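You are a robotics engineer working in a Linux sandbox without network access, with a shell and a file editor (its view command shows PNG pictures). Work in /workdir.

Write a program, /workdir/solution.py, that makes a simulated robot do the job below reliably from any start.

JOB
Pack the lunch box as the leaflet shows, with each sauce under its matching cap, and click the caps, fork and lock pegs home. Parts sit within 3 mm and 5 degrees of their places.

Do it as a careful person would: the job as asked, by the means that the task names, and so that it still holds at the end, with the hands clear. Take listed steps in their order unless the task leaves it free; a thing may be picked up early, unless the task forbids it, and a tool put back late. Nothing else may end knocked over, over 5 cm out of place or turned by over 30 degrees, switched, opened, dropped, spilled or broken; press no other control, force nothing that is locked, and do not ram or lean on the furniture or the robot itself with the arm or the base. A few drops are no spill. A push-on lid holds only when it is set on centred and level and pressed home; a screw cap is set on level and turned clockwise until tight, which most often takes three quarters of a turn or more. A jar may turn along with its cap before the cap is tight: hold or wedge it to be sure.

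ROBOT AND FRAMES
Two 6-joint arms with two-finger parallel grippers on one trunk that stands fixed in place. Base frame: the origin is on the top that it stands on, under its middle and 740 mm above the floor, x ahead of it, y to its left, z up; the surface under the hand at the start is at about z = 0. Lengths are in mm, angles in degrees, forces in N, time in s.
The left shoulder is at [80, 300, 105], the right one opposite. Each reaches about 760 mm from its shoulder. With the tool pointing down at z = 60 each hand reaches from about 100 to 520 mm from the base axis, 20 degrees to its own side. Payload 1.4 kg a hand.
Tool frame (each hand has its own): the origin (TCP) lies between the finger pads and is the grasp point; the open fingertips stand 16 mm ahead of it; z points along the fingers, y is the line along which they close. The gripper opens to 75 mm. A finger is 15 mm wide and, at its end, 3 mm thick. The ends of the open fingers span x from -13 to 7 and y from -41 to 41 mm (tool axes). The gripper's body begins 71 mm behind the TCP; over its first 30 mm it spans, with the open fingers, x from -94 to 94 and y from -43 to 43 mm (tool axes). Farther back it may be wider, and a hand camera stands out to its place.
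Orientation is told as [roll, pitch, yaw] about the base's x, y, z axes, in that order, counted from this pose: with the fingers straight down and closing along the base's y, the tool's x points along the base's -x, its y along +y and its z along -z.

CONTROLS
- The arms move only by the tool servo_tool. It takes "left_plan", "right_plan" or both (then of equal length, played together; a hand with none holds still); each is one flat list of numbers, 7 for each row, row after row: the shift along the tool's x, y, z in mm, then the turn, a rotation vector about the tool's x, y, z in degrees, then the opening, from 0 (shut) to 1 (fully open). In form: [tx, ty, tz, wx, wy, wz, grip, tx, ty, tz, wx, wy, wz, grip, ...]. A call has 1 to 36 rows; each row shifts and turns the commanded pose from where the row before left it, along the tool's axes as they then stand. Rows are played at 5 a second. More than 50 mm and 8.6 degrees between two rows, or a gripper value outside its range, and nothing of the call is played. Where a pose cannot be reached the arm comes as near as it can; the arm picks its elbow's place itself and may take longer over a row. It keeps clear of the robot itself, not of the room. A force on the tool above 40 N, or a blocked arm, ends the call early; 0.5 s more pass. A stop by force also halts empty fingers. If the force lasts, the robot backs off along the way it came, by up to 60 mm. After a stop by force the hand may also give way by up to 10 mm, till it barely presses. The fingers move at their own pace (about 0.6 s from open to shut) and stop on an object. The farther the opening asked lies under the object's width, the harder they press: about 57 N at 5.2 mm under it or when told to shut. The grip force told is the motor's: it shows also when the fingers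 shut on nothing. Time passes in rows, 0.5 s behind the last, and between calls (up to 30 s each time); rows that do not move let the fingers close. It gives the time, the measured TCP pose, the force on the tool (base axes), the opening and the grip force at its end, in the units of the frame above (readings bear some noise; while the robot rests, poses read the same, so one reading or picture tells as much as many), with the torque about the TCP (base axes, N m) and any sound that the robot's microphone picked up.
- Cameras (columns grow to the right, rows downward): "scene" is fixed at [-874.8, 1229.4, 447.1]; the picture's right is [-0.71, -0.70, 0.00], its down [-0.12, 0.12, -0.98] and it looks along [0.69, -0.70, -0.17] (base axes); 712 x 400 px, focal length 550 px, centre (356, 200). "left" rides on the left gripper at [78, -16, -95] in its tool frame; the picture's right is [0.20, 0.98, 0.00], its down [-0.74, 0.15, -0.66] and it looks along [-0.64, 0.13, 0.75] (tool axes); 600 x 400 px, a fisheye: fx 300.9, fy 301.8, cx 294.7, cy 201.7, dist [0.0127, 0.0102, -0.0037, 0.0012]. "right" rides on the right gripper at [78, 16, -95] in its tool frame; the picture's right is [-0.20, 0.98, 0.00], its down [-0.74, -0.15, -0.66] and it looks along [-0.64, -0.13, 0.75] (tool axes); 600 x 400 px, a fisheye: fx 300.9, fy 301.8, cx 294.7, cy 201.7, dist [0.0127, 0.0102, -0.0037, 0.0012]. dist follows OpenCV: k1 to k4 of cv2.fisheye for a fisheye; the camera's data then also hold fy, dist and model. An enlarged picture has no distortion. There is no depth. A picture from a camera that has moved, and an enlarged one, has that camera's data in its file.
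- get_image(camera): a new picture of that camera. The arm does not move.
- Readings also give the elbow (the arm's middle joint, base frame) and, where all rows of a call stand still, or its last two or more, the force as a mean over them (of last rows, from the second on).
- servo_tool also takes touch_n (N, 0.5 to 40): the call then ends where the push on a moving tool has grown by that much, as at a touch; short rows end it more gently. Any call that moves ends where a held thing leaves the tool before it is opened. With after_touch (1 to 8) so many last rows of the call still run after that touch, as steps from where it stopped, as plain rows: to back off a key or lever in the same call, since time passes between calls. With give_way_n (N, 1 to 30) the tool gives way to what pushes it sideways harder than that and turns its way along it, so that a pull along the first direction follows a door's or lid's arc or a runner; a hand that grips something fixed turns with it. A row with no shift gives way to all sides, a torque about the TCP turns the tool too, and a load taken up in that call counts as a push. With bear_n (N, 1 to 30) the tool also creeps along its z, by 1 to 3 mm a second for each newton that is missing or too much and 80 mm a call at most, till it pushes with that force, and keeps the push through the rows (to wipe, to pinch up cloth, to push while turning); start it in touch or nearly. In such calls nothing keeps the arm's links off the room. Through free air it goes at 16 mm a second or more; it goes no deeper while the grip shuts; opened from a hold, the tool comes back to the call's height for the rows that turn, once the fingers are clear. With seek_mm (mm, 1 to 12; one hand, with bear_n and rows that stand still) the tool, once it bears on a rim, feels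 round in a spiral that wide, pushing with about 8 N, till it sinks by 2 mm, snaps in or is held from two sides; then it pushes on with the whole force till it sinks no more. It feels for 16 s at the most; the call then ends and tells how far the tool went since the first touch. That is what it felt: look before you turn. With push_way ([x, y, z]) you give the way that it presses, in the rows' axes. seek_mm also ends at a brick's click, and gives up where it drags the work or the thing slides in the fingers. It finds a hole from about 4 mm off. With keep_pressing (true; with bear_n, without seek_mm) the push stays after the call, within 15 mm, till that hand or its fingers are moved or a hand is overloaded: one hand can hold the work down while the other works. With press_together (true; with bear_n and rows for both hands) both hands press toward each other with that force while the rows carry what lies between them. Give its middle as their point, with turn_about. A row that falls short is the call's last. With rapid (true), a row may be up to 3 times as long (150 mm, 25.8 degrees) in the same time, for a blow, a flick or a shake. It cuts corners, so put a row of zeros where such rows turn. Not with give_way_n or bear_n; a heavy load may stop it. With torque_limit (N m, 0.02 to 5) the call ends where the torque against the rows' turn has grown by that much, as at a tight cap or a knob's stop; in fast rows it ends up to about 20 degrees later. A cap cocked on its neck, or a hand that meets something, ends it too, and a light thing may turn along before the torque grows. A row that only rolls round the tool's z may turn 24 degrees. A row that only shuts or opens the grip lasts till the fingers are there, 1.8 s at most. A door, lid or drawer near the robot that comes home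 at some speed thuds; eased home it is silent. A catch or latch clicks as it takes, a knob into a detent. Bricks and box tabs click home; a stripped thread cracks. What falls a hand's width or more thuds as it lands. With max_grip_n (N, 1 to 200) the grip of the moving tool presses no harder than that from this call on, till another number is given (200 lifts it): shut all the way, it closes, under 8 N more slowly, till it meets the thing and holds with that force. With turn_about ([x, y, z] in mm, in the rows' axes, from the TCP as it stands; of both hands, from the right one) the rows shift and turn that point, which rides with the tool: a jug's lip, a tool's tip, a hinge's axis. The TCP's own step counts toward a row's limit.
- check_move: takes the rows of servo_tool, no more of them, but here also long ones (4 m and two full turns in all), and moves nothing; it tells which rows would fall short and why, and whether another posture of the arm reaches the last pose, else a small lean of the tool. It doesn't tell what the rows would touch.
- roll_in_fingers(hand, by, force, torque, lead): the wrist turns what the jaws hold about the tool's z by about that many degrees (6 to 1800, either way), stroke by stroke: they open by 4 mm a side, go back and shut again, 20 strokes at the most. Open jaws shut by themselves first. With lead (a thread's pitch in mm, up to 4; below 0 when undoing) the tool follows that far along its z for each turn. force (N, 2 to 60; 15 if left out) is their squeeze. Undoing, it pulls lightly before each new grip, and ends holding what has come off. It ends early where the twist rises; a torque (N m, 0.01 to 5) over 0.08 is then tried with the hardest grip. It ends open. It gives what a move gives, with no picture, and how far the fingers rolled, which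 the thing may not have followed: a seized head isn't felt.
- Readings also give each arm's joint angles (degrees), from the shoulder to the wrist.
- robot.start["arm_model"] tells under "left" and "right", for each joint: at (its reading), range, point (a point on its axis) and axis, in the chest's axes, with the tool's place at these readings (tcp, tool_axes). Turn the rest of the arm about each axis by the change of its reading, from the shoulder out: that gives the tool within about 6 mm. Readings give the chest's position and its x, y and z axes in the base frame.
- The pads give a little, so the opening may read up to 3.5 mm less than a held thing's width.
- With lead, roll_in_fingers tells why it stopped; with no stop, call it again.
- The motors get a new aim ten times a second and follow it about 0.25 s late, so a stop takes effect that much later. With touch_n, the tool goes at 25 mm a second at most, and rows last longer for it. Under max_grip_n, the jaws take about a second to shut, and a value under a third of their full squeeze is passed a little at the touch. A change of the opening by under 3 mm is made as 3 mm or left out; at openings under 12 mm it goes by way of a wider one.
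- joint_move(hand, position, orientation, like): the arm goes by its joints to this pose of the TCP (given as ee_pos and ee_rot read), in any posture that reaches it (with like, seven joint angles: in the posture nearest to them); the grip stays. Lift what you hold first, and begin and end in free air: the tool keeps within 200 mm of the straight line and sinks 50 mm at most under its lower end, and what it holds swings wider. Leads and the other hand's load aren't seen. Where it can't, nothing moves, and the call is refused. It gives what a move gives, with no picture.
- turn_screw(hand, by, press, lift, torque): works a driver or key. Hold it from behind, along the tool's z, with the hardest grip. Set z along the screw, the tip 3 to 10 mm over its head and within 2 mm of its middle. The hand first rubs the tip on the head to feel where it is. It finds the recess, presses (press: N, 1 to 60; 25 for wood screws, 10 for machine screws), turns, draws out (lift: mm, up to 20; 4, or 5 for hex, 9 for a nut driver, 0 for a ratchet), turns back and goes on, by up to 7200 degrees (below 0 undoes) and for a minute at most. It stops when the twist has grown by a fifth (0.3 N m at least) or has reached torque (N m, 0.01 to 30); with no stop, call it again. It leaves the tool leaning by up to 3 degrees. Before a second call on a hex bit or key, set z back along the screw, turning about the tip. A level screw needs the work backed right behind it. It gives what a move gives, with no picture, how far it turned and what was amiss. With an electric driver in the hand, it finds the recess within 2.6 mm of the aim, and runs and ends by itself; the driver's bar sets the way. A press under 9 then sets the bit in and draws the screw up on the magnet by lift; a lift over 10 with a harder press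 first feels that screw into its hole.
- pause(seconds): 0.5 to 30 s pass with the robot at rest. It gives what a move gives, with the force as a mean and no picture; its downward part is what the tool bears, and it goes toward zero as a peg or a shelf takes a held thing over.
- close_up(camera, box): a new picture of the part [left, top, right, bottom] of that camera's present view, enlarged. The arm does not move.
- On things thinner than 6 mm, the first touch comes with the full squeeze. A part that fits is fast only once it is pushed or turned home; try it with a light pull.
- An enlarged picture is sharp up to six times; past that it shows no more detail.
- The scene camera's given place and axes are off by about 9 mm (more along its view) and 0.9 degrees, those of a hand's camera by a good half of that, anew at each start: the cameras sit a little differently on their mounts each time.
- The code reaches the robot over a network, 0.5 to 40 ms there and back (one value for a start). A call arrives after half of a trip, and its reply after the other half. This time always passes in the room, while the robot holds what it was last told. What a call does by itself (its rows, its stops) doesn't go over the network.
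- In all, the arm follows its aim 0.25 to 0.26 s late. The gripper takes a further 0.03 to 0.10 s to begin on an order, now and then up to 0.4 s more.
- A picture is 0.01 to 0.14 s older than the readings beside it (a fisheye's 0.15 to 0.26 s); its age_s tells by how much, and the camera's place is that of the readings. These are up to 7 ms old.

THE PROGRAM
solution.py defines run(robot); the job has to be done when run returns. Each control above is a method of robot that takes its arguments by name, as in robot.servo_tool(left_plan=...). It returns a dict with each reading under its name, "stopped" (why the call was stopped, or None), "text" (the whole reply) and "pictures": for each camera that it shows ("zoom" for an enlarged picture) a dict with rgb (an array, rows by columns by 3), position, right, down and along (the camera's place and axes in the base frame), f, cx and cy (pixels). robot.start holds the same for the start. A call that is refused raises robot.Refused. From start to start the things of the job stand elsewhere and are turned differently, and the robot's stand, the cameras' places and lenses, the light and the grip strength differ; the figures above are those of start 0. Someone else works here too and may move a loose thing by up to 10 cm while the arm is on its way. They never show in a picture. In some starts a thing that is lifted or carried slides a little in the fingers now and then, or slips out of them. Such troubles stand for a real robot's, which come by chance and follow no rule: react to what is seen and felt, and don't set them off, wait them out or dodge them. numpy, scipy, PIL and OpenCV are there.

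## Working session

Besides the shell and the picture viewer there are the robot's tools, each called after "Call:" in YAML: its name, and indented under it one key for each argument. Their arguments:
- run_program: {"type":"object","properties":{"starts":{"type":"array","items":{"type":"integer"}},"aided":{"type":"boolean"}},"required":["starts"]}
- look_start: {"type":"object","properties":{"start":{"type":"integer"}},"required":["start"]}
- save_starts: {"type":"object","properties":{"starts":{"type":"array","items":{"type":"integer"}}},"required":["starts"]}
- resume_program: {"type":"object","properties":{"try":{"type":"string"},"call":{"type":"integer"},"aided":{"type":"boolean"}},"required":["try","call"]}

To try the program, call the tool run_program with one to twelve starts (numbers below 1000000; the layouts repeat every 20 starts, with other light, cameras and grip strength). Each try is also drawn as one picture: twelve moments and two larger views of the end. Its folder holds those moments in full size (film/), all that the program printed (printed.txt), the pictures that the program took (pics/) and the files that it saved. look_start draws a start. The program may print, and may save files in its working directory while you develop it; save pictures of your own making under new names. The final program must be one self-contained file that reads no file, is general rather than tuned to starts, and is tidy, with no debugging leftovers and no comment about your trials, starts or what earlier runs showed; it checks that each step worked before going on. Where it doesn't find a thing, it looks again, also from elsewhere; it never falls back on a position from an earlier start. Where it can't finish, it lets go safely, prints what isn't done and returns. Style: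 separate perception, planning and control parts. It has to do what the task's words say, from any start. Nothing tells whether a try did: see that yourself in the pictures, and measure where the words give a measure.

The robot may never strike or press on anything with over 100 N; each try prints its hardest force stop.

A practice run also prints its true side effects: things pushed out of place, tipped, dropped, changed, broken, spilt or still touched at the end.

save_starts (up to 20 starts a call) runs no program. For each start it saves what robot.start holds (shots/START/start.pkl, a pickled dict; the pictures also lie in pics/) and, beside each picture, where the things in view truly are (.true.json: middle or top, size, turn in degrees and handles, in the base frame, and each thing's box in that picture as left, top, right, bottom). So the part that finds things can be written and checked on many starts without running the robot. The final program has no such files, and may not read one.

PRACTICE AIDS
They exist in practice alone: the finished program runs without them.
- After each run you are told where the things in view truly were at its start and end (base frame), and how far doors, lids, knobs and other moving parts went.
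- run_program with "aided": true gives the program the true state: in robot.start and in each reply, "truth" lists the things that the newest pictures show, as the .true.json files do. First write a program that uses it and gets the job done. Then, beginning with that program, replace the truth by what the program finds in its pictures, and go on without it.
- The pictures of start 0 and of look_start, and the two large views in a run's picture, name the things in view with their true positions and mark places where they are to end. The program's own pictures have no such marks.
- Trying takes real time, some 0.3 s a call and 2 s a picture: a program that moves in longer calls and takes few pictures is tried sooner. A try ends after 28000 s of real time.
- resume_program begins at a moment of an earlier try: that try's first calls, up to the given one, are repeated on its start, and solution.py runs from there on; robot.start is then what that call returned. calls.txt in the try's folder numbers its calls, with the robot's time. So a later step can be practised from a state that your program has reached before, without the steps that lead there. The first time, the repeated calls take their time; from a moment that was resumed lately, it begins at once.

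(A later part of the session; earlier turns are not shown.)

```bash
cd /workdir && cat src/e_plan.py
```

```text
# ======================================================================================
# Planning: the leaflet
# ======================================================================================

PAD = pose((0, 0, 10))  # the middle of the pads' contact, in the tool's axes
LEANS = (0, 6, 12, 18, -6)  # of the tool about its closing line; above zero the camera sinks


@dataclass(eq=False)
class Grasp:
    """Ways for one hand to hold a part that is so wide between the fingers."""
    hand: Hand
    holds: np.ndarray  # poses of the tool in the part's axes
    width: float
    rises: tuple = (0,)  # how far above its seat the part may be let go; none if it must be taken anew for that
    shallow: bool = False  # whether the fingertips rest on the part

    def only(self, hold):
        return replace(self, holds=hold[None])


@dataclass(eq=False)
class Step:
    """How one part is held and where the leaflet puts it."""
    kind: Kind
    hand: str
    grip: tuple  # where the pads take it, in its own axes
    width: float
    squeeze: float
    onto: Kind
    seat: np.ndarray  # its final pose, in the axes of what it goes onto
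    guide: float  # how far above its seat it first comes between guides
    push: float = 0.0  # the force that clicks it home
    proud: float = 3.8  # how far above its seat it may come to rest before it is let go or pushed
    shut: float = 0.0  # the opening asked to hold it; a soft thing is squeezed no further
    tilts: tuple = (0,)  # turns about its length at which it may be set down
    part: Thing = None
    host: Thing = None
    grasp: Grasp = None  # how it was last taken
    spot: np.ndarray = None  # where it is to be put down for another grasp, if anywhere
    goal: np.ndarray = None  # the pose, like seat, that it is brought to
    misses: int = 0
    clicked: bool = False

    @property
    def pushed_in_fingers(self):
        return 0 < 2 * self.push < self.squeeze

    def tool(self, rise):
        """The tool's pose at which the held part is so far above its goal."""
        return lifted(self.host.pose @ self.goal @ inverse(self.part.local), rise)

    def offset(self):
        """How the part is shifted and turned from its goal, in the host's axes."""
        there = inverse(self.host.pose) @ self.part.pose
        return np.r_[there[:3, 3] - self.goal[:3, 3], turn_of(there[:3, :3] @ self.goal[:3, :3].T)]

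    def nearest_seat(self):
        """The seat, with the part the same way round as it is now."""
        there = inverse(self.host.pose) @ self.part.pose
        return max(self.seat @ spins(self.kind), key=lambda seat: np.trace(inverse(seat) @ there))

    def error(self):
        """How far the part is beside and above its seat, and how far it is turned or tilted."""
        miss = six_of(inverse(self.host.pose @ self.nearest_seat()) @ self.part.pose)
        return np.linalg.norm(miss[:2]), miss[2], np.linalg.norm(miss[3:6 if self.kind.period else 5])

    def in_seat(self):
        beside, above, turned = self.error()
        return beside < 2.6 and above < 2.6 and turned < 6

    def presume_seated(self, doubt):
        """Takes the part to be in its seat."""
        self.part.reset(self.host, self.nearest_seat(), np.multiply(doubt, (1, 1, 1, 1, 1, bool(self.kind.period))))

    def over_seat(self):
        """Whether a push from above is all that the part may still need."""
        beside, above, turned = self.error()
        return beside < 3 and above < max(self.proud, self.guide - 10) + 2 and turned < 15


def leaflet_steps(ring_colours):
    """The leaflet's steps in order, for a box whose three rings are marked with these colours."""
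    steps = [Step(ICE_PACK, "left", (0, 0, 12), 30, 25, BOX, flat_pose(0, 42, 4), 6.5, proud=2.5, tilts=(0, 4, 7)),
             Step(WRAP, "left", (0, 0, 16), 36, 5, BOX, flat_pose(0, 42, 20), 2, shut=31.3, tilts=(0, 4, 7)),
             Step(LONG_DIVIDER, "left", (0, 0, 45), 12, 30, BOX, flat_pose(0, 5, 4), 62, proud=42),
             Step(SHORT_DIVIDER, "left", (0, 0, 45), 12, 30, BOX, flat_pose(53, -34.5, 4, 90), 62, proud=42)]
    steps += [Step(POTS[colour], "left", (0, 0, 33), 36, 18, BOX, flat_pose(*ring, 4), 10)
              for colour, ring in zip(ring_colours, POT_RINGS)]
    steps += [Step(CAPS[colour], "right", (0, 0, 8.5), 41, 15, POTS[colour], flat_pose(0, 0, 36), 8.5, 15, 4.5)
              for colour in ring_colours]
    steps += [Step(SHAKER, "left", (0, 0, 41), 21, 15, BOX, flat_pose(75, -36, 4), 12),
              Step(LID, "right", (0, 4, 20), 14, 50, BOX, LID_SEAT, 7),
              Step(FORK, "right", (-7.7, 0, 11), 12, 30, CLOSED_BOX, flat_pose(7.7, -42, 75.3), 5, 15, 4.5)]
    return steps + [Step(PEG, "left", (0, 0, 24.5), 18, 50, CLOSED_BOX, flat_pose(0, y, 56), 14.8, 15, 12.5)
                    for y in (88, -88)]


def spins(kind):
    """The turns about its upright axis that leave a thing of this kind the same."""
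    return np.array([flat_pose(0, 0, 0, yaw) for yaw in np.arange(0, 360, kind.period or 15)])


def holds_at(grip, yaws, leans):
    """Tool poses that take a thing at the point grip, in the thing's axes."""
    return np.array([pose(grip, turn((0, 0, yaw)) @ turn((0, -lean, 0))) @ DOWN @ inverse(PAD)
                     for lean in leans for yaw in yaws])


def usual_grasp(step, hand):
    return Grasp(hand, holds_at(step.grip, (0, 180) if step.kind.period == 360 else (0,), LEANS), step.width)


def awkward_grasp(step, hand):
    """Holds for a part that has fallen."""
    if step.kind in DIVIDERS:  # by the ends of the handle, which stands out from the plate
        leans = np.array([-90, -60, -55, -50, -45, -40, 40, 45, 50, 55, 60, 90])
        out = np.sign(leans) * (1.8 + 6 * np.abs(np.sin(np.radians(leans))) + 4.7 * np.cos(np.radians(leans)))
        holds = [holds_at((0, -y, 43), (90,), (lean,))[0] for lean, y in zip(leans, out)]
        return Grasp(hand, np.array(holds), 29.5, (0, 18, 24, 30, 36), shallow=True)
    if step.kind.period:
        return Grasp(hand, holds_at(step.grip, (0, 180), (-35, -20, 28, 40)), step.width, ())
    leans = [sign * lean for sign in BOTH for lean in (20, 30, 40, 45, 50, 60, 75, 90, 110, 130, 135, 140, 160, 180)]
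    middle = step.kind.shape.mark[1] if step.kind is PEG else step.kind.shape.height / 2
    heights = middle + (step.grip[2] - middle) * np.clip(1.6 * np.cos(np.radians(leans)), -1, 1)
    holds = [holds_at((0, 0, z), (0,), (lean,))[0] for lean, z in zip(leans, heights)]
    return Grasp(hand, np.array(holds), step.width, ())


# ======================================================================================
# Planning: taking and placing
# ======================================================================================

MAST = (Shape([lathe([(65, 0), (65, 600)])]), np.eye(4))
TABLE = (Shape([block(-900, 900, -900, 900, -200, 0)]), np.eye(4))
FRONT_EDGE = 470  # the leaflet stands beyond this x
UNFIT, POOREST, BEST = -9.0, -0.7, 1.44  # merits: of what cannot be done, of the least worth trying, of the best


def body_margin(hand, tools):
    """How far the fingers and the camera stay from the robot's mast, the arm's own foot and the other arm's side."""
    points = np.c_[(0, 0, 10, 1), (-80, 0, -50, 1), camera_mount(hand.side)[:, 3]]
    tip, heel, camera = np.moveaxis((inverse(hand.root) @ tools @ points)[..., :3, :], -1, 0)
    foot = shoulder(hand.side)
    gaps = [(tip[..., :2], 106), (heel[..., :2], 92), (camera[..., :2], 48),
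            (tip[..., :2] - foot[:2], 140), (heel[..., :2] - foot[:2], 150), (camera - foot, 95)]
    across = [hand.side * point[..., 1] + 205 for point in (tip, heel, camera)]
    return np.min([np.linalg.norm(gap, axis=-1) - least for gap, least in gaps] + across, axis=0)


def reach_margin(hand, tools):
    """By about how many degrees the joints stay inside their ranges, and the arm off the robot, at each tool pose."""
    angles = hand.angles_for(tools)
    margins = np.minimum(angles - JOINT_RANGE[:, 0], JOINT_RANGE[:, 1] - angles)
    margins[..., 2] = np.minimum(margins[..., 2], angles[..., 2] - 25)
    return np.minimum(np.nan_to_num(margins.min(-1), nan=-90), 0.5 * body_margin(hand, tools))


def clearance(points, frames, obstacles, enough=6.0):
    """How far the points stay from the obstacles, (shape, pose) each, for each pose that carries them."""
    poses, span = frames.reshape(-1, 4, 4), np.linalg.norm(points, axis=1).max()
    least = np.full(len(poses), enough)
    for shape, frame in obstacles:
        close = np.nonzero(outside(shape, frame, poses[:, :2, 3]) < span + enough)[0]
        for some in np.array_split(close, len(close) // 500 + 1):
            relative = inverse(frame) @ poses[some]
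            cloud = points @ np.swapaxes(relative[:, :3, :3], 1, 2) + relative[:, None, :3, 3]
            owner, point = np.nonzero(cloud[..., 2] < shape.height + enough)
            cloud = cloud[owner, point]
            for solid in shape.bulk:
                near = ((cloud > solid.corners.min(0) - enough) & (cloud < solid.corners.max(0) + enough)).all(-1)
                np.minimum.at(least, some[owner[near]], solid.distance(cloud[near]))
    return least.reshape(frames.shape[:-2])


def headroom(obstacles, place=None):
    """A height at which things pass over the obstacles, or over those near a place."""
    return 14 + max([50] + [extent(shape.corners, frame)[1] for shape, frame in obstacles
                            if place is None or outside(shape, frame, place[:2]) < 90])


def rate(hand, tools, lift, room):
    """Rates tool poses by reach, there and lifted, and by the room for the hand; below zero they will not do."""
    margin = np.minimum(reach_margin(hand, tools), reach_margin(hand, lifted(tools, lift)))
    by_reach, by_room = np.minimum((margin - 2) / 10, 1.2), np.minimum((room + 1) / 5, 1.2)
    front = (tools[..., 0, :] @ np.c_[(-94, 0, -53, 1), (100, 0, -104, 1), (-85, 0, -166, 1)]).max(-1)
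    merits = np.minimum(by_reach, by_room) + 0.1 * (by_reach + by_room) - 0.005 * (front - FRONT_EDGE).clip(0)
    for failed in hand.failures:
        near = np.linalg.norm((tools - failed)[..., :3, 3], axis=-1) < 40
        merits -= 0.3 * (near & (np.einsum("...ij,ij", tools[..., :3, :3], failed[:3, :3]) > 2.8))
    return merits


def weaker(one, other):
    """The merit of two things that both have to work."""
    return np.minimum(one, other) + 0.075 * (np.maximum(one, other) - BEST)


def rate_picks(world, part, frame, grasp):
    """For each hold on a part at this pose: the best spin of the part to take it at, and the merit of that."""
    obstacles, variants = world.obstacles(part) + [TABLE], spins(part.kind)
    tools = frame @ variants @ grasp.holds[:, None]
    room = clearance(hand_points(grasp.width + 12), tools, obstacles)
    merits = rate(grasp.hand, tools, max(headroom(obstacles, frame[:3, 3]) - frame[2, 3], 45), room)
    merits -= 3 * (tools[..., 2, 2] + 0.55).clip(0) + 0.5 * np.abs(tools[..., 2, 1])
    return variants[merits.argmax(1)], merits.max(1)


def goals_for(step, grasp):
    """The poses in the host's axes that the part may be brought to, those at which it is let go, and their costs."""
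    half = np.abs(step.kind.shape.corners[:, 1]).max() * (step.kind is not WRAP)
    tilted = {tilt: pose((0, 0, half * np.sin(np.radians(tilt))), turn((tilt, 0, 0))) for tilt in step.tilts}
    options = [(step.seat @ tilted[tilt] @ spin, rise, 0.01 * (tilt + rise))
               for tilt in step.tilts for spin in spins(step.kind) for rise in grasp.rises]
    goals, rises, costs = (np.array(column) for column in zip(*options))
    return goals, np.array([lifted(goal, rise) for goal, rise in zip(goals, rises)]), costs


def rate_places(world, step, grasp):
    """For each hold: the best goal for the part, how far above that it is let go, and the merit."""
    goals, releases, costs = goals_for(step, grasp)
    obstacles, seat = world.obstacles(step.part), (step.host.pose @ step.seat)[:3, 3]
    tools = step.host.pose @ releases @ grasp.holds[:, None]
    room = clearance(hand_points(grasp.width + 5), tools, obstacles)
    merits = rate(grasp.hand, tools, headroom(obstacles, seat) - seat[2] - min(grasp.rises), room) - costs
    best = merits.argmax(1)
    return goals[best], (releases - goals)[best, 2, 3], merits.max(1)


def ways_to_rest(part):
    """The turns from upright at which the part may be put down."""
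    if part.kind in DIVIDERS:
        return [(84, 0, 0)] + [(0, 0, 0)] * part.held
    return [(0, 0, 0)] + [(0, 90, 0)] * (not part.kind.period and (part.kind.hollow or bool(tilt_of(part.pose) > 20)))


def free_spots(world, part):
    """Poses at which the part can rest clear of everything, one array for each way of resting."""
    kind, obstacles = part.kind, world.obstacles(part) + [MAST]
    places = np.mgrid[150:411:26, -416:417:26].reshape(2, -1).T
    places = level(places, world.floor(places))
    for way in ways_to_rest(part):
        rest = resting(kind.shape, turn(way))
        low, high = carry(rest, kind.shape.corners).min(0) - 6, carry(rest, kind.shape.corners).max(0) + 6
        xs, ys = (np.linspace(a, b + 1, int((b - a) / 10) + 1) for a, b in zip(low[:2], high[:2]))
        plot = np.array(list(itertools.product(xs, ys, (7, 60))))
        yaws = range(0, 360, 15) if kind.period or any(way) else (0,)
        frames = np.array([flat_pose(*place, yaw) for place in places for yaw in yaws])
        frames = frames[clearance(plot, frames, obstacles) >= 6]
        if len(frames):
            yield frames[np.random.default_rng(0).permutation(len(frames))[:900]] @ rest


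def rate_spots(world, part, spots, grasp):
    """The merit of each hold at each of these poses of the part, which differ only in place and yaw."""
    relative = spins(part.kind) @ grasp.holds[:, None]
    points, tools = hand_points(grasp.width + 12), spots[0] @ relative
    above_floor = extent(points, tools)[0] - extent(part.kind.shape.corners, spots[0])[0]
    hold, spin = np.nonzero((np.abs(tools[..., 2, 1]) < 0.1) & (above_floor > 0) & (tools[..., 2, 2] < -0.55))
    tools = spots[:, None] @ relative[hold, spin]
    spot, way = np.nonzero(rate(grasp.hand, tools, 70, 6) > 0.3)
    room = np.minimum(clearance(points, tools[spot, way], world.obstacles(part)), above_floor[hold, spin][way])
    merits = np.full((len(spots), len(grasp.holds)), UNFIT)
    np.maximum.at(merits, (spot, hold[way]), rate(grasp.hand, tools[spot, way], 70, room))
    return merits


def plan_pick(world, step):
    """How to take the part, and the pose at which to put it down for another grasp first (or None)."""
    part = step.part
    grasps = [usual_grasp(step, world.hands[step.hand])]
    for widened in (False, True):
        if widened:
            grasps = [make(step, hand) for make in (usual_grasp, awkward_grasp) for hand in world.hands.values()]
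        ways = [grasp.only(hold) for grasp in grasps for hold in grasp.holds]
        turned, picks = map(np.concatenate, zip(*[rate_picks(world, part, part.pose, grasp) for grasp in grasps]))
        onward = np.concatenate([rate_places(world, step, grasp)[2] if grasp.rises else np.full(len(grasp.holds), UNFIT)
                                 for grasp in grasps])
        merits = weaker(picks, onward) - 0.15 * np.abs([way.holds[0, 2, 0] for way in ways])
        options = [(merits.max(), merits.argmax(), None)]
        if merits.max() > 0.3:
            break
    else:
        options += plan_regrasps(world, part, grasps, picks, onward)
    merit, best, spot = max(options, key=lambda option: option[0])
    if merit < POOREST:
        raise Stuck(f"the {part.name} lies where the fingers cannot take it")
    way = ways[best]
    if spot is not None:
        spot = spot @ rate_picks(world, part, spot, way)[0][0] @ inverse(turned[best])
    return way.only(turned[best] @ way.holds[0]), spot


def plan_regrasps(world, part, grasps, picks, onward):
    """The best (merit, hold, first spot) for putting the part down once, twice and so on, on its way to its seat."""
    groups, options = list(free_spots(world, part)), []
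    if groups:
        spots = np.concatenate(groups)
        there = np.block([[rate_spots(world, part, group, grasp) for grasp in grasps] for group in groups])
        for count in range(1, 5):
            via = weaker(there, weaker(there, onward).max(1)[:, None])
            onward = via.max(0)
            best = weaker(picks, onward).argmax()
            options.append((weaker(picks, onward)[best] - 0.12 * count, best, spots[via[:, best].argmax()]))
    return options


def plan_put_down(world, part, grasp):
    """Any pose at which the held part can be left."""
    grasp = grasp.only(inverse(part.local))
    rated = [(rate_spots(world, part, spots, grasp)[:, 0], spots) for spots in free_spots(world, part)]
    options = [(merits.max(), spots[merits.argmax()]) for merits, spots in rated if merits.max() > 0]
    if not options:
        raise Stuck(f"there is no place to put the {part.name} down")
    spot = max(options, key=lambda option: option[0])[1]
    return spot @ rate_picks(world, part, spot, grasp)[0][0]


def plan_reach(world, part, grasp):
    """The roll of the hold and the opening that bring the fingers round the part, between what is next to it."""
    options = [(0, 12)] + [(roll, 8) for roll in (0, 4, -4, 7, -7, 10, -10, 14, -14) if not grasp.shallow]
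    options = [(PAD @ pose(axes=turn((roll, 0, 0))) @ inverse(PAD), grasp.width + spare) for roll, spare in options]
    rooms = [clearance(hand_points(opening), part.pose @ grasp.holds @ roll, world.obstacles(part), 1.0)[0]
             for roll, opening in options]
    return options[np.argmax(rooms) if max(rooms) > 0 else 0]


def plan_tamp(world, step, hand):
    """The tool's pose, in the part's axes, at which the shut fingertips touch the middle of its top."""
    holds = holds_at((*step.grip[:2], step.kind.shape.height + 6), range(0, 360, 15), LEANS)
    tools = step.part.pose @ holds
    turns = np.abs([wrap(yaw_of(tool) - yaw_of(hand.tool.pose)) for tool in tools])
    merits = rate(hand, tools, 45, clearance(hand_points(0), tools, world.obstacles(step.part)))
    return holds[(merits - 0.5 * np.abs(holds[:, 2, 0]) - 0.001 * turns).argmax()]


# ======================================================================================
# Planning: where the box stands, and the arms' ways
# ======================================================================================


def box_is_clear(world, box, frames, gap=12.0):
    """Whether the box keeps clear of everything around it at each of these poses."""
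    corners = rounded(-95, 95, -75, 75, 10)
    rim = level(np.r_[np.linspace(corners, np.roll(corners, 1, 0), 8).reshape(-1, 2), rounded(-15, 15, -99, 99, 0)], 8)
    around = [(thing.shape, thing.pose) for thing in world.others(box) if thing.parent is None] + [MAST]
    cloud = rim @ np.swapaxes(frames[:, :2, :3], 1, 2) + frames[:, None, :2, 3]
    inside = [outside(box.shape, np.eye(4), (np.linalg.inv(frames) @ there[:, 3])[:, :2]) == 0 for _, there in around]
    clear = [outside(shape, there, cloud).min(1) > gap for shape, there in around]
    return np.all(clear, axis=0) & ~np.any(inside, axis=0)


def rate_box_poses(world, steps, todo, frames):
    """For each pose of the box, the merit of the hardest of the steps to do."""
    placed, worst, total = {BOX: np.eye(4), CLOSED_BOX: np.eye(4)}, np.full(len(frames), np.inf), 0
    obstacles = [(BOX.shape, np.eye(4))]
    for step in steps:
        host = placed[step.onto]
        if step in todo:
            grasp = (awkward_grasp if lies_flat(step) else usual_grasp)(step, world.hands[step.hand])
            picks = rate_picks(world, step.part, step.part.pose, grasp)[1]
            if not step.part.found or step.part.handled:
                picks[:] = BEST
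            _, releases, costs = goals_for(step, grasp)
            tools = host @ releases @ grasp.holds[:, None]
            room = clearance(hand_points(grasp.width + 5), tools, obstacles)
            hold, goal = np.nonzero(room >= min(room.max() - 2, 3))
            lift = headroom(obstacles) - (host @ step.seat)[2, 3]
            merits = rate(grasp.hand, frames[:, None] @ tools[hold, goal], lift, room[hold, goal]) - costs[goal]
            merits = np.minimum(merits, picks[hold]).max(1)
            worst, total = np.minimum(worst, merits), total + merits
        placed[step.kind] = host @ step.seat
        obstacles.append((step.kind.shape, host @ step.seat))
    return worst + 0.3 * total / len(todo)


def lies_flat(step):
    """Whether the step's part is a divider that can only be taken by the ends of its handle."""
    return step.kind in DIVIDERS and step.part.found and tilt_of(step.part.pose) > 45


def plan_box_pose(world, box, steps, todo):
    """Where the box should stand for both arms to reach into it."""
    if rate_box_poses(world, steps, todo, box.pose[None])[0] > 0.9:
        return box.pose
    frames = np.array([flat_pose(x, y, 0, yaw) for x in range(190, 291, 20) for y in range(-80, 121, 20)
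                       for yaw in range(0, 360, 15)])
    frames = frames[box_is_clear(world, box, frames, 18)]
    if not len(frames):
        return box.pose
    turns = np.abs([wrap(yaw_of(frame) - yaw_of(box.pose)) for frame in frames])
    return frames[(rate_box_poses(world, steps, todo, frames) - 0.0003 * turns).argmax()]


def slide(start, goal):
    """Poses on the table from start to goal, close together."""
    turned = wrap(yaw_of(goal) - yaw_of(start))
    count = int(max(np.linalg.norm(goal[:2, 3] - start[:2, 3]) / 10, abs(turned) / 4)) + 1
    return [flat_pose(*(start[:2, 3] + share * (goal[:2, 3] - start[:2, 3])), 0, yaw_of(start) + share * turned)
            for share in np.linspace(0, 1, count + 1)[1:]]


def plan_box_path(world, box, goal):
    """A way for the box to its goal; it is turned at a place where there is room for that."""
    start, best = box.pose, None
    spots = [goal[:2, 3], start[:2, 3]] + [(x, y) for x in (210, 250, 290, 330) for y in range(-120, 121, 20)]
    for spot in spots:
        before, after = flat_pose(*spot, 0, yaw_of(start)), flat_pose(*spot, 0, yaw_of(goal))
        path = np.array(slide(start, before) + slide(before, after) + slide(after, goal))
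        cost = len(path) + 30 * (~box_is_clear(world, box, path)).sum() + 0.05 * max(spot[0] - 250, 0)
        if best is None or cost < best[0]:
            best = cost, path
    return best[1]


def plan_drag(world, hands, box, path):
    """The hand, its hold on the box's wall or ear, its opening, and the part of the path that it can go."""
    grips = [((x, s * 73.5, 57), 0) for x in (-55, -35, 35, 60) for s in BOTH]
    grips += [((s * 93.5, y, 57), 90) for y in (-25, 35) for s in BOTH]
    grips, opening = ([((0, s * 91, 61), 90) for s in BOTH], 46) if box.kind is CLOSED_BOX else (grips, 24)
    chosen = np.concatenate([holds_at(grip, (yaw, yaw + 180), (0, 12)) for grip, yaw in grips])
    room = clearance(hand_points(opening - 4), box.pose @ chosen, world.obstacles())
    options = []
    for hand in hands:
        tools = np.r_[box.pose[None], path][:, None] @ chosen
        margin = np.minimum(reach_margin(hand, tools), reach_margin(hand, lifted(tools, 40)))
        fine = (margin > 6) & (hand.side * tools[..., 1, 3] > -130)
        steps = np.cumprod(fine, axis=0).sum(0) - 1
        for i, count in enumerate(steps):
            if count > 0 and room[i] > 2:
                merit = count + 0.1 * min(margin[:count + 1, i].min(), 20) + 0.5 * room[i]
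                options.append((merit, hand.name, chosen[i], opening, path[:count]))
    return max(options, key=lambda option: option[0])[1:] if options else None


def plan_view(hand, target, distance=230.0, avoid=()):
    """A tool pose from which the camera has target clear of the fingers, and not from the yaws to avoid."""
    aim = camera_mount(hand.side)[:3, 3] + np.array([-0.38, 0.1 * hand.side, 0.92]) * distance
    options = [(yaw, lean) for yaw in range(-180, 180, 15) for lean in (-10, 0, 10, 20, 30, 40)]
    tools = np.array([flat_pose(*target, yaw) @ pose(axes=turn((0, -lean, 0))) for yaw, lean in options])
    tools = tools @ DOWN @ pose(-aim)
    tools[:, 2, 3] = np.maximum(tools[:, 2, 3], 125)
    yaws, leans = np.array(options).T
    reach = np.linalg.norm(tools[:, :2, 3] - shoulder(hand.side)[:2], axis=1)
    merits = np.minimum(reach_margin(hand, tools), 8) - 0.08 * np.abs(leans) - 0.2 * (170 - reach).clip(0)
    merits -= 0.02 * np.abs(np.nan_to_num(hand.angles_for(tools)[:, 5])) + 0.2 * (tools[:, 0, 3] - 400).clip(0)
    for yaw in avoid:
        merits -= 6 * (np.abs(wrap(yaws - yaw)) < 50)
    return tools[merits.argmax()], yaws[merits.argmax()]


def straight(start, goal, count):
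    change = six_of(inverse(start) @ goal)
    return np.array([start @ pose_of(share * change) for share in np.linspace(0, 1, count + 1)[1:]])


def plan_travel(hand, goal, height, points):
    """Tool poses that raise these points of the tool to height, if the arm can, swing over and come down on goal."""
    start, first, last = hand.tool.pose, hand.joints.angles, hand.angles_for(goal)
    if np.isnan(last).any():
        raise Trouble(f"the {hand.name} arm cannot reach")
    count = int(np.abs(last - first).max() / 2) + 2
    tools = np.array([hand.tool_at(angles) for angles in np.linspace(first, last, count)])
    lowest = np.linspace(start[2, 3], goal[2, 3], count)
    for tool, low in zip(tools, lowest):
        tool[2, 3] = max(tool[2, 3] + height - extent(points, tool)[0], low)
        while tool[2, 3] > low and reach_margin(hand, tool) < 3:
            tool[2, 3] = max(tool[2, 3] - 3, low)
    return np.r_[straight(start, tools[0], 10), tools[1:], straight(tools[-1], goal, 10)]


def above(tool, distance):
    """The tool drawn back upward, square to its closing line."""
    way = (0, 0, 1) - tool[2, 1] * tool[:3, 1]
    return pose(distance * way / np.linalg.norm(way)) @ tool


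def stand_off(world, tool):
    """The tool drawn back so far that the open fingers have room to narrow on their way down."""
    distances = np.arange(30, 101, 10)
    tools = np.array([above(tool, distance) for distance in distances])
    room = clearance(hand_points(FULL_OPENING), tools, world.obstacles())
    return above(tool, distances[np.minimum(room, 3).argmax()] + 15)
```

```bash
cd /workdir && cat src/g_job.py
```

```text
# ======================================================================================
# The job: looking for things
# ======================================================================================

NUDGED = (0.7, 0.7, 0, 0, 0, 0.4)  # doubt that the box gains when something is put into it
PUSHED = (6, 6, 0.3, 0.3, 0.3, 4)  # doubt about a resting thing that is not quite where it was
GRIPPED = (0.8, 0.4, 1, 0.5, 1.2, 0.5)  # doubt about a part in the fingers, in the tool's axes
PICKED_UP = (1.5, 0.4, 2.5, 1, 5, 1)  # the same after a fall
CARRIED = (0.3, 0.1, 0.3, 0.2, 0.5, 0.2)
SLID = (2, 0.3, 7, 0.3, 4, 0.3)
SEATED = (1, 1, 1, 1, 1, 1)  # doubt about a part that was let go in its seat
TAMPED = (1, 1, 3, 2, 2, 1)
UNSEATED = (4, 4, 4, 5, 5, 4)
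PROBES = [(0, 0), (0, 0), (-1.4, 0), (1.4, 0), (0, 1), (0, -1)]  # where to aim, in the tool's axes, after each miss


class Scout:
    """Moves the hands' cameras about until things are found. One arm at a time is at work."""

    def __init__(self, robot):
        self.world = World(robot.start)
        self.arms = {name: Arm(robot, self.world, name) for name in SIDES}
        self.arm, self.box, self.just_found = self.arms["left"], self.world.add(BOX), None

    def use(self, name):
        """Gives the middle of the table to one arm; the other goes to its own side."""
        if self.arm.name != name:
            self.arm.park()
        self.arm = self.arms[name]

    def calibrate(self, arm):
        arm.park()
        for opening in (FULL_OPENING, 42, 14):
            arm.grip(opening, rest=3)
            self.world.see_fingers(arm.hand, arm.picture())

    def survey_box(self, colours):
        """Looks at the box from several sides, which also shows the arm's errors. Gives the rings' colours."""
        sightings = 0
        for count, (x, y) in enumerate([(310, 0), (300, 70), (300, -70), (380, 0), (230, 0), (310, 0), (310, 0)]):
            target = self.box.pose[:3, 3] + (0, 0, 40) if self.box.found else (x, y, 40)
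            view = self.arm.view_of(target, 250, count)
            if self.observe(view, self.box, target, 220):
                sightings += 1
                colours = colours or self.world.read_marks(self.arm.hand, view, self.box)
            if sightings >= 3 and colours:
                break
        return colours

    def survey(self, parts):
        """Looks over the arm's side of the table until its tray and the parts are found."""
        tray, hand = self.world.add(TRAY), self.arm.hand
        for thing in [tray] + parts:
            thing.local = flat_pose(320, 300 * hand.side, 0)
        for count, (x, y) in enumerate([(-45, 0), (10, -30), (-50, 40), (-70, -50), (40, 40), (0, -110), (0, 110)]):
            middle = tray.pose[:3, 3]
            view = self.arm.view_of(middle + (x, y * hand.side, 20), 260, int(count > 1))
            for thing in [tray] + parts:
                if thing.found:
                    seen = self.world.see(hand, view, thing)
                    thing.found = seen.good() or seen.in_view < 2 * thing.shape.radius
                if not thing.found and tray.found and count < 3:
                    self.world.search(hand, view, thing, tray.pose[:3, 3], 200, lowest=1)
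                elif not thing.found:
                    self.world.search(hand, view, thing, middle, 260)
            if count and all(thing.found for thing in [tray] + parts):
                break
        self.world.holders += [(part.kind.holder, part.pose) for part in parts if part.found and part.kind.holder]

    def observe(self, view, thing, middle=None, radius=135):
        """Updates a resting thing from a picture, searching for it if it has been moved."""
        if thing.found and self.world.see(self.arm.hand, view, thing, (PUSHED, pose(thing.middle))).good():
            return True
        middle = thing.middle if middle is None else middle
        return not thing.handled and self.world.search(self.arm.hand, view, thing, middle, radius)

    def pinpoint(self, thing, fit):
        """Checks where a thing seems to lie in a first shot by two more from close by, and takes that for its pose."""
        shots = list(fit.shots)
        for count, distance in enumerate((210, 170)):
            view = self.arm.view_of(fit.middle, distance, count + 1)
            if self.observe(view, thing, fit.middle, 45):
                return True
            shots.insert(0, self.world.shot(self.arm.hand, view, thing))
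        fit = self.world.locate(thing, shots, fit.middle, 25)
        if fit and len(fit.sightings) > 1 and fit.merit > 0:
            self.world.adopt(self.arm.hand, thing, fit)
            if thing.middle[2] > 8 and outside(self.box.shape, self.box.pose, thing.middle[:2]) == 0:
                thing.attach(self.box)
        return thing.found

    def find(self, thing):
        """Looks for a lost thing where it last was, and then all around."""
        last, ruled_out = np.r_[thing.middle[:2], 25], []
        around = [np.array([x, y, 25]) for x in (210, 380) for y in range(-420, 421, 140)]
        for target in [last, last] + sorted(around, key=lambda place: np.linalg.norm(place - last)):
            if not self.arm.load and target[1] * self.arm.hand.side < -90:
                self.use("left" if target[1] > 0 else "right")
            view = self.arm.view_of(target, 250)
            if not self.observe(view, thing, target, 200) and thing is not self.box:
                self.world.see(self.arm.hand, view, self.box, (PUSHED,))
                fit = self.world.locate(thing, [self.world.shot(self.arm.hand, view, thing)], target, 160, ruled_out)
                ruled_out = [fit] if fit and not self.pinpoint(thing, fit) else []
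            if thing.found:
                self.just_found = thing
                return
        raise Stuck(f"the {thing.name} was not found")


# ======================================================================================
# The job: handling things
# ======================================================================================


class Handler(Scout):
    """Takes, puts down, puts in and presses home, by sight."""

    def approach(self, thing, hold, opening):
        """Brings the fingers to just over a hold on a thing, looking on the way."""
        arm, planned, trusted, self.just_found = self.arm, thing.pose, self.just_found is thing, None
        arm.travel(stand_off(self.world, planned @ hold))
        if not self.observe(arm.picture(), thing) and not trusted:
            thing.lose()
        if thing.found and not apart(planned, thing.pose, 15, 10):
            arm.opening = opening
            arm.glide(above(thing.pose @ hold, 24), 10, 3)
            self.observe(arm.picture(), thing)
        if not thing.found or apart(planned, thing.pose, 15, 10):
            raise Trouble(f"the {thing.name} is not where it was")
        arm.settle(above(thing.pose @ hold, 20), 1.0)
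        arm.glide(above(thing.pose @ hold, 5), 8, 1)

    def reach_round(self, thing, hold, opening, shallow=False):
        """Brings the open fingers to a hold; in a shallow one their tips come to rest on the thing."""
        self.approach(thing, hold, opening)
        if shallow:
            self.arm.settle(above(thing.pose @ hold, 4), 0.7, 3)
            self.arm.glide(above(thing.pose @ hold, -2.5), 3, 2, free=False)
        else:
            self.arm.glide(thing.pose @ hold, 4, 1)
            self.arm.settle(thing.pose @ hold, 0.8, 3)

    def drag(self, hold, opening, path):
        """Pinches the box and slides it along the path."""
        arm, box = self.arm, self.box
        self.reach_round(box, hold, opening)
        arm.grip(0, 40)
        start = box.pose
        hold = inverse(start) @ arm.pose
        try:
            arm.follow(lifted(np.r_[start[None], path] @ hold, 4), 14, 1, free=False)
            arm.glide(path[-1] @ hold, 6, 2, free=False)
            arm.glide(arm.pose, rest=1, free=False)
        finally:
            there = arm.pose @ inverse(hold)
            box.reset(None, flat_pose(*there[:2, 3], 0, yaw_of(there)), (5, 5, 0.2, 0.1, 0.1, 3))
            arm.grip(opening)
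        arm.back_off()
        if not self.observe(arm.picture(), box):
            box.lose()
            self.find(box)

    def check_hold(self, step):
        if not (step.part.held and -9 < self.arm.hand.opening - step.grasp.width < 5 and self.arm.holds()):
            step.part.lose()
            raise Trouble(f"the {step.part.name} is not in the fingers")

    def take(self, step):
        """Closes the fingers on the part."""
        part = step.part
        step.grasp, step.spot = plan_pick(self.world, step)
        self.use(step.grasp.hand.name)
        arm, hold = self.arm, step.grasp.holds[0]
        roll, opening = plan_reach(self.world, part, step.grasp)
        arm.hand.failures.append(part.pose @ hold)
        self.reach_round(part, hold @ roll, opening, step.grasp.shallow)
        miss = six_of(inverse(hold @ PAD) @ inverse(part.pose) @ arm.pose @ PAD)
        if np.linalg.norm(miss[:3]) > 4:
            part.lose()
            raise Trouble(f"the fingers did not get round the {part.name}")
        for opening in (step.width + 2, step.shut, step.shut - 3.5) if step.shut else (0,):
            if opening >= step.shut or not arm.holds():
                with suppress(Trouble):  # a soft thing that yields can pass for one that has left the fingers
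                    arm.grip(opening, step.squeeze)
        miss *= (not step.grasp.shallow) * np.array((1, 0, 1, 0, 0, 0)) + (0, 0, 0, 0, 1, 0)
        part.reset(arm.hand.tool, inverse(hold @ PAD @ pose_of(miss) @ inverse(PAD)), np.zeros(6))
        part.loosen(PICKED_UP if part.handled else GRIPPED, arm.pose @ PAD)
        part.handled, step.clicked = True, False
        self.check_hold(step)
        arm.hand.failures.pop()

    def pick(self, step):
        self.take(step)
        self.arm.glide(lifted(self.arm.pose, 25), 8, 0, free=False)
        self.check_hold(step)

    def put_down(self, step):
        """Sets the held part on its spot and lets go."""
        arm, part = self.arm, step.part
        if any(not apart(failed, step.spot @ inverse(part.local), 15, 15) for failed in arm.hand.failures):
            step.spot = plan_put_down(self.world, part, step.grasp)
        arm.hand.failures.append(step.spot @ inverse(part.local))
        arm.travel(lifted(arm.hand.failures[-1], 30))
        self.check_hold(step)
        self.world.see(arm.hand, arm.picture(), part, (SLID, arm.pose @ PAD))
        goal = step.spot @ inverse(part.local)
        arm.settle(lifted(goal, 10), 1.0, point=part.local)
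        arm.glide(lifted(goal, -2 if step.shut else -5), 4, 2, free=False)
        arm.glide(arm.pose, rest=1, free=False)
        arm.grip(step.grasp.width + 12)
        arm.hand.failures.pop()
        part.lose()
        arm.back_off()

    def watch(self, step, repeated=False):
        """Looks at the held part and at what it goes onto."""
        self.check_hold(step)
        arm, part, before = self.arm, step.part, self.box.pose
        view = arm.picture()
        if not repeated:
            part.loosen(CARRIED, arm.pose @ PAD)
        self.world.see(arm.hand, view, part, (SLID, arm.pose @ PAD), repeated)
        seen = self.world.see(arm.hand, view, self.box, (PUSHED,))
        if step.host is not self.box:
            seen = max(seen, self.world.see(arm.hand, view, step.host), key=Match.good)
        if not seen.good() and seen.in_view > 80 and not self.observe(view, self.box):
            self.box.lose()
        if not self.box.found or apart(before, self.box.pose, 8, 5):
            raise Trouble("the box is not where it was")

    def lower(self, step, rise):
        self.arm.sink(step.tool(rise), step.guide + 1 - rise)

    def align(self, step, rise):
        """Brings the held part to so far above its goal, by sight."""
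        self.lower(step, rise)
        for _ in range(3):
            self.arm.send([], 2)
            self.watch(step, repeated=True)
            if np.linalg.norm(step.offset()[:2]) < 0.8 and np.abs(step.offset()[3:5]).max() < 1.2:
                return
            self.arm.settle(step.tool(rise), 0.6, 4, step.part.local)

    def push_home(self, step, point):
        """Presses harder and harder through a point that the tool carries, until the part clicks."""
        arm, lowest = self.arm, self.arm.pose[2, 3] - step.proud - 5
        for share in (0.5, 0.9, 1.3, 1.6, 1.9):
            if not arm.clicks and arm.pose[2, 3] > lowest:
                arm.press(np.array([0, 0, -share * step.push]), point)

    def let_go(self, step):
        """Leaves the held part in its seat; one that can be pushed home in the fingers is pushed first."""
        arm, part = self.arm, step.part
        if step.pushed_in_fingers:
            self.push_home(step, part.local)
        arm.glide(arm.pose, rest=1, free=False)
        arm.grip(step.grasp.width + 6)
        step.presume_seated(SEATED)
        self.box.loosen(NUDGED)
        arm.back_off()
        step.clicked = bool(step.push and arm.clicks)

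    def place(self, step):
        arm, part = self.arm, step.part
        (step.goal,), (rise,), (merit,) = rate_places(self.world, step, step.grasp.only(inverse(part.local)))
        if merit < POOREST:
            step.spot = plan_put_down(self.world, part, step.grasp)
            raise Trouble(f"the {part.name} needs another grasp")
        beside = (inverse(step.host.pose) @ step.tool(0))[:2, :2] @ PROBES[step.misses % len(PROBES)]
        step.goal, seat = pose((*beside, 0)) @ step.goal, (step.host.pose @ step.seat)[:3, 3]
        clear = headroom(self.world.obstacles(), seat) - seat[2]
        arm.travel(step.tool(clear))
        self.watch(step)
        arm.settle(step.tool(clear - 6), 1.0, point=part.local)
        self.align(step, step.guide + 4)
        arm.settle(step.tool(step.guide + 1.5), 0.5, 4, part.local)
        arm.clicks = 0
        self.lower(step, rise - 2)
        if step.offset()[2] > step.proud:
            self.box.loosen(NUDGED)
            self.watch(step)
        if step.offset()[2] > step.proud:
            step.misses += 1
            raise Trouble(f"the {part.name} does not go in")
        self.let_go(step)

    def tamp(self, step):
        """Presses on the part's top with shut fingertips."""
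        arm, tips = self.arm, pose((0, 0, 16))
        hold = plan_tamp(self.world, step, arm.hand)
        self.approach(step.part, hold, 0)
        arm.clicks = 0
        arm.glide(step.part.pose @ hold, 4, 1, free=False)
        if step.push:
            self.push_home(step, tips)
        else:
            arm.sink(step.host.pose @ step.nearest_seat() @ hold)
            arm.press(np.array([0, 0, -5.0]), tips)
        step.presume_seated(TAMPED)
        self.box.loosen(NUDGED)
        arm.back_off()
        step.clicked = bool(step.push and arm.clicks)

    def inspect(self, step):
        """Looks at a part, from other sides too unless it shows in its seat. False if it is not seen near there."""
        arm, part, shown = self.arm, step.part, None
        arm.view_yaws.insert(0, yaw_of(arm.pose @ DOWN))
        for count in range(3):
            view = arm.view_of(part.middle, 190, count) if count else arm.picture()
            self.observe(view, self.box)
            seen = self.world.see(arm.hand, view, part, (UNSEATED,))
            if step.error()[1] < -2.5:  # one picture tells little of depth, but nothing lies under its seat
                step.presume_seated(SEATED)
                seen = self.world.see(arm.hand, view, part)
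            if seen.good() and (step.in_seat() or step.push and step.over_seat()):
                return True
            shown = part.local if seen.good() else shown
            step.presume_seated(SEATED)
        if shown is not None:
            part.reset(step.host, shown, TAMPED)
        return shown is not None

    def is_home(self, step, seen=False):
        """Whether the part sits in its place; if it stands proud or has not clicked, it is pressed first."""
        for attempt in range(3):
            if not (seen and not attempt or self.inspect(step) or step.clicked):
                step.part.lose()
                return False
            if step.clicked or step.in_seat() and (not step.push or attempt == 2):
                return True
            if not step.over_seat() or step.shut or attempt == 2:
                return False
            if step.pushed_in_fingers:
                self.take(step)
                self.arm.clicks = 0
                self.let_go(step)
            else:
                self.tamp(step)


# ======================================================================================
# The job: the whole
# ======================================================================================


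class Packer(Handler):
    """Finds the things, brings the box within reach of both arms and works through the leaflet."""

    def __init__(self, robot):
        super().__init__(robot)
        self.steps, self.done, self.berth = [], [], None

    @property
    def todo(self):
        return [step for step in self.steps if step not in self.done]

    def prepare(self):
        colours = None
        for arm in self.arms.values():
            self.calibrate(arm)
        for name in SIDES:
            self.use(name)
            colours = self.survey_box(colours)
        if not colours:
            raise Stuck("the open box with its marked rings was not found")
        self.steps, things = leaflet_steps(colours), {BOX: self.box, CLOSED_BOX: self.box}
        for step in self.steps:
            step.part, step.host = self.world.add(step.kind), things[step.onto]
            things[step.kind] = step.part
        for name in reversed(SIDES):
            self.use(name)
            parts = [step.part for step in self.steps if step.hand == name]
            self.survey(sorted(parts, key=lambda part: -part.shape.radius))

    def bring_box(self, step):
        """Slides the box to where the steps that are left can be done, unless it stands there."""
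        if self.berth is not None and not apart(self.berth, self.box.pose, 14, 7) and not lies_flat(step):
            return
        goal = plan_box_pose(self.world, self.box, self.steps, [step] if lies_flat(step) else self.todo)
        hands = [arm.hand for arm in self.arms.values() if not arm.load]
        for _ in range(7):
            if not apart(goal, self.box.pose, 14, 7):
                break
            plan = plan_drag(self.world, hands, self.box, plan_box_path(self.world, self.box, goal))
            if plan is None:
                break
            self.use(plan[0])
            self.drag(*plan[1:])
        self.berth = None if lies_flat(step) else self.box.pose

    def advance(self, step):
        """Takes the part one move nearer to its place. True once it is home."""
        part = step.part
        for thing in (self.box, part):
            if not thing.found:
                self.find(thing)
        if self.just_found is part and step.over_seat():
            self.use(step.hand)
            part.attach(step.host)
            if self.is_home(step, seen=True) or not part.found:
                return part.found
        if not (part.held and step.grasp.shallow):
            self.bring_box(step)
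        if not part.held:
            self.pick(step)
        self.use(step.grasp.hand.name)
        if step.spot is not None:
            self.put_down(step)
            return False
        self.place(step)
        return self.is_home(step)

    def carry_out(self, step):
        for hand in self.world.hands.values():
            hand.failures.clear()
        for _ in range(20):
            try:
                if self.advance(step):
                    self.done.append(step)
                    return
            except Trouble as trouble:
                self.arm.recover(trouble)
        raise Stuck(f"the {step.part.name} could not be put in its place")

    def close_box(self):
        """From now on the box, its lid and all that is in it are one thing."""
        self.box.kind = CLOSED_BOX
        for step in self.done:
            step.part.found = False

    def review(self):
        """Looks over the uppermost parts once more. Those that are not in their places count as not done."""
        covered = (ICE_PACK, *POTS.values())
        for step in [step for step in self.done if step.part.found and step.kind not in covered]:
            if not self.inspect(step):
                step.part.lose()
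                self.done.remove(step)

    def work(self):
        reviews = 0
        while self.todo:
            step = self.todo[0]
            self.carry_out(step)
            if step.kind is LID:
                self.close_box()
            elif (not self.todo or self.todo[0].kind is LID) and reviews < 5:
                self.review()
                reviews += 1

    def finish(self):
        """Puts down what is still held and takes the hands clear."""
        for step, _ in itertools.product(self.steps, range(4)):
            if step.part.held:
                try:
                    self.use(step.grasp.hand.name)
                    step.spot = plan_put_down(self.world, step.part, step.grasp)
                    self.put_down(step)
                except (Stuck, Trouble) as trouble:
                    self.arm.recover(trouble)
        with suppress(Trouble):
            self.arm.park()


def run(robot):
    packer = Packer(robot)
    try:
        packer.prepare()
        packer.work()
        print("The lunch box is packed.")
    except (Stuck, Trouble) as reason:
        print(f"Stopped: {reason}. Not done: {', '.join(step.kind.name for step in packer.todo) or 'the whole job'}.")
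    packer.finish()
```

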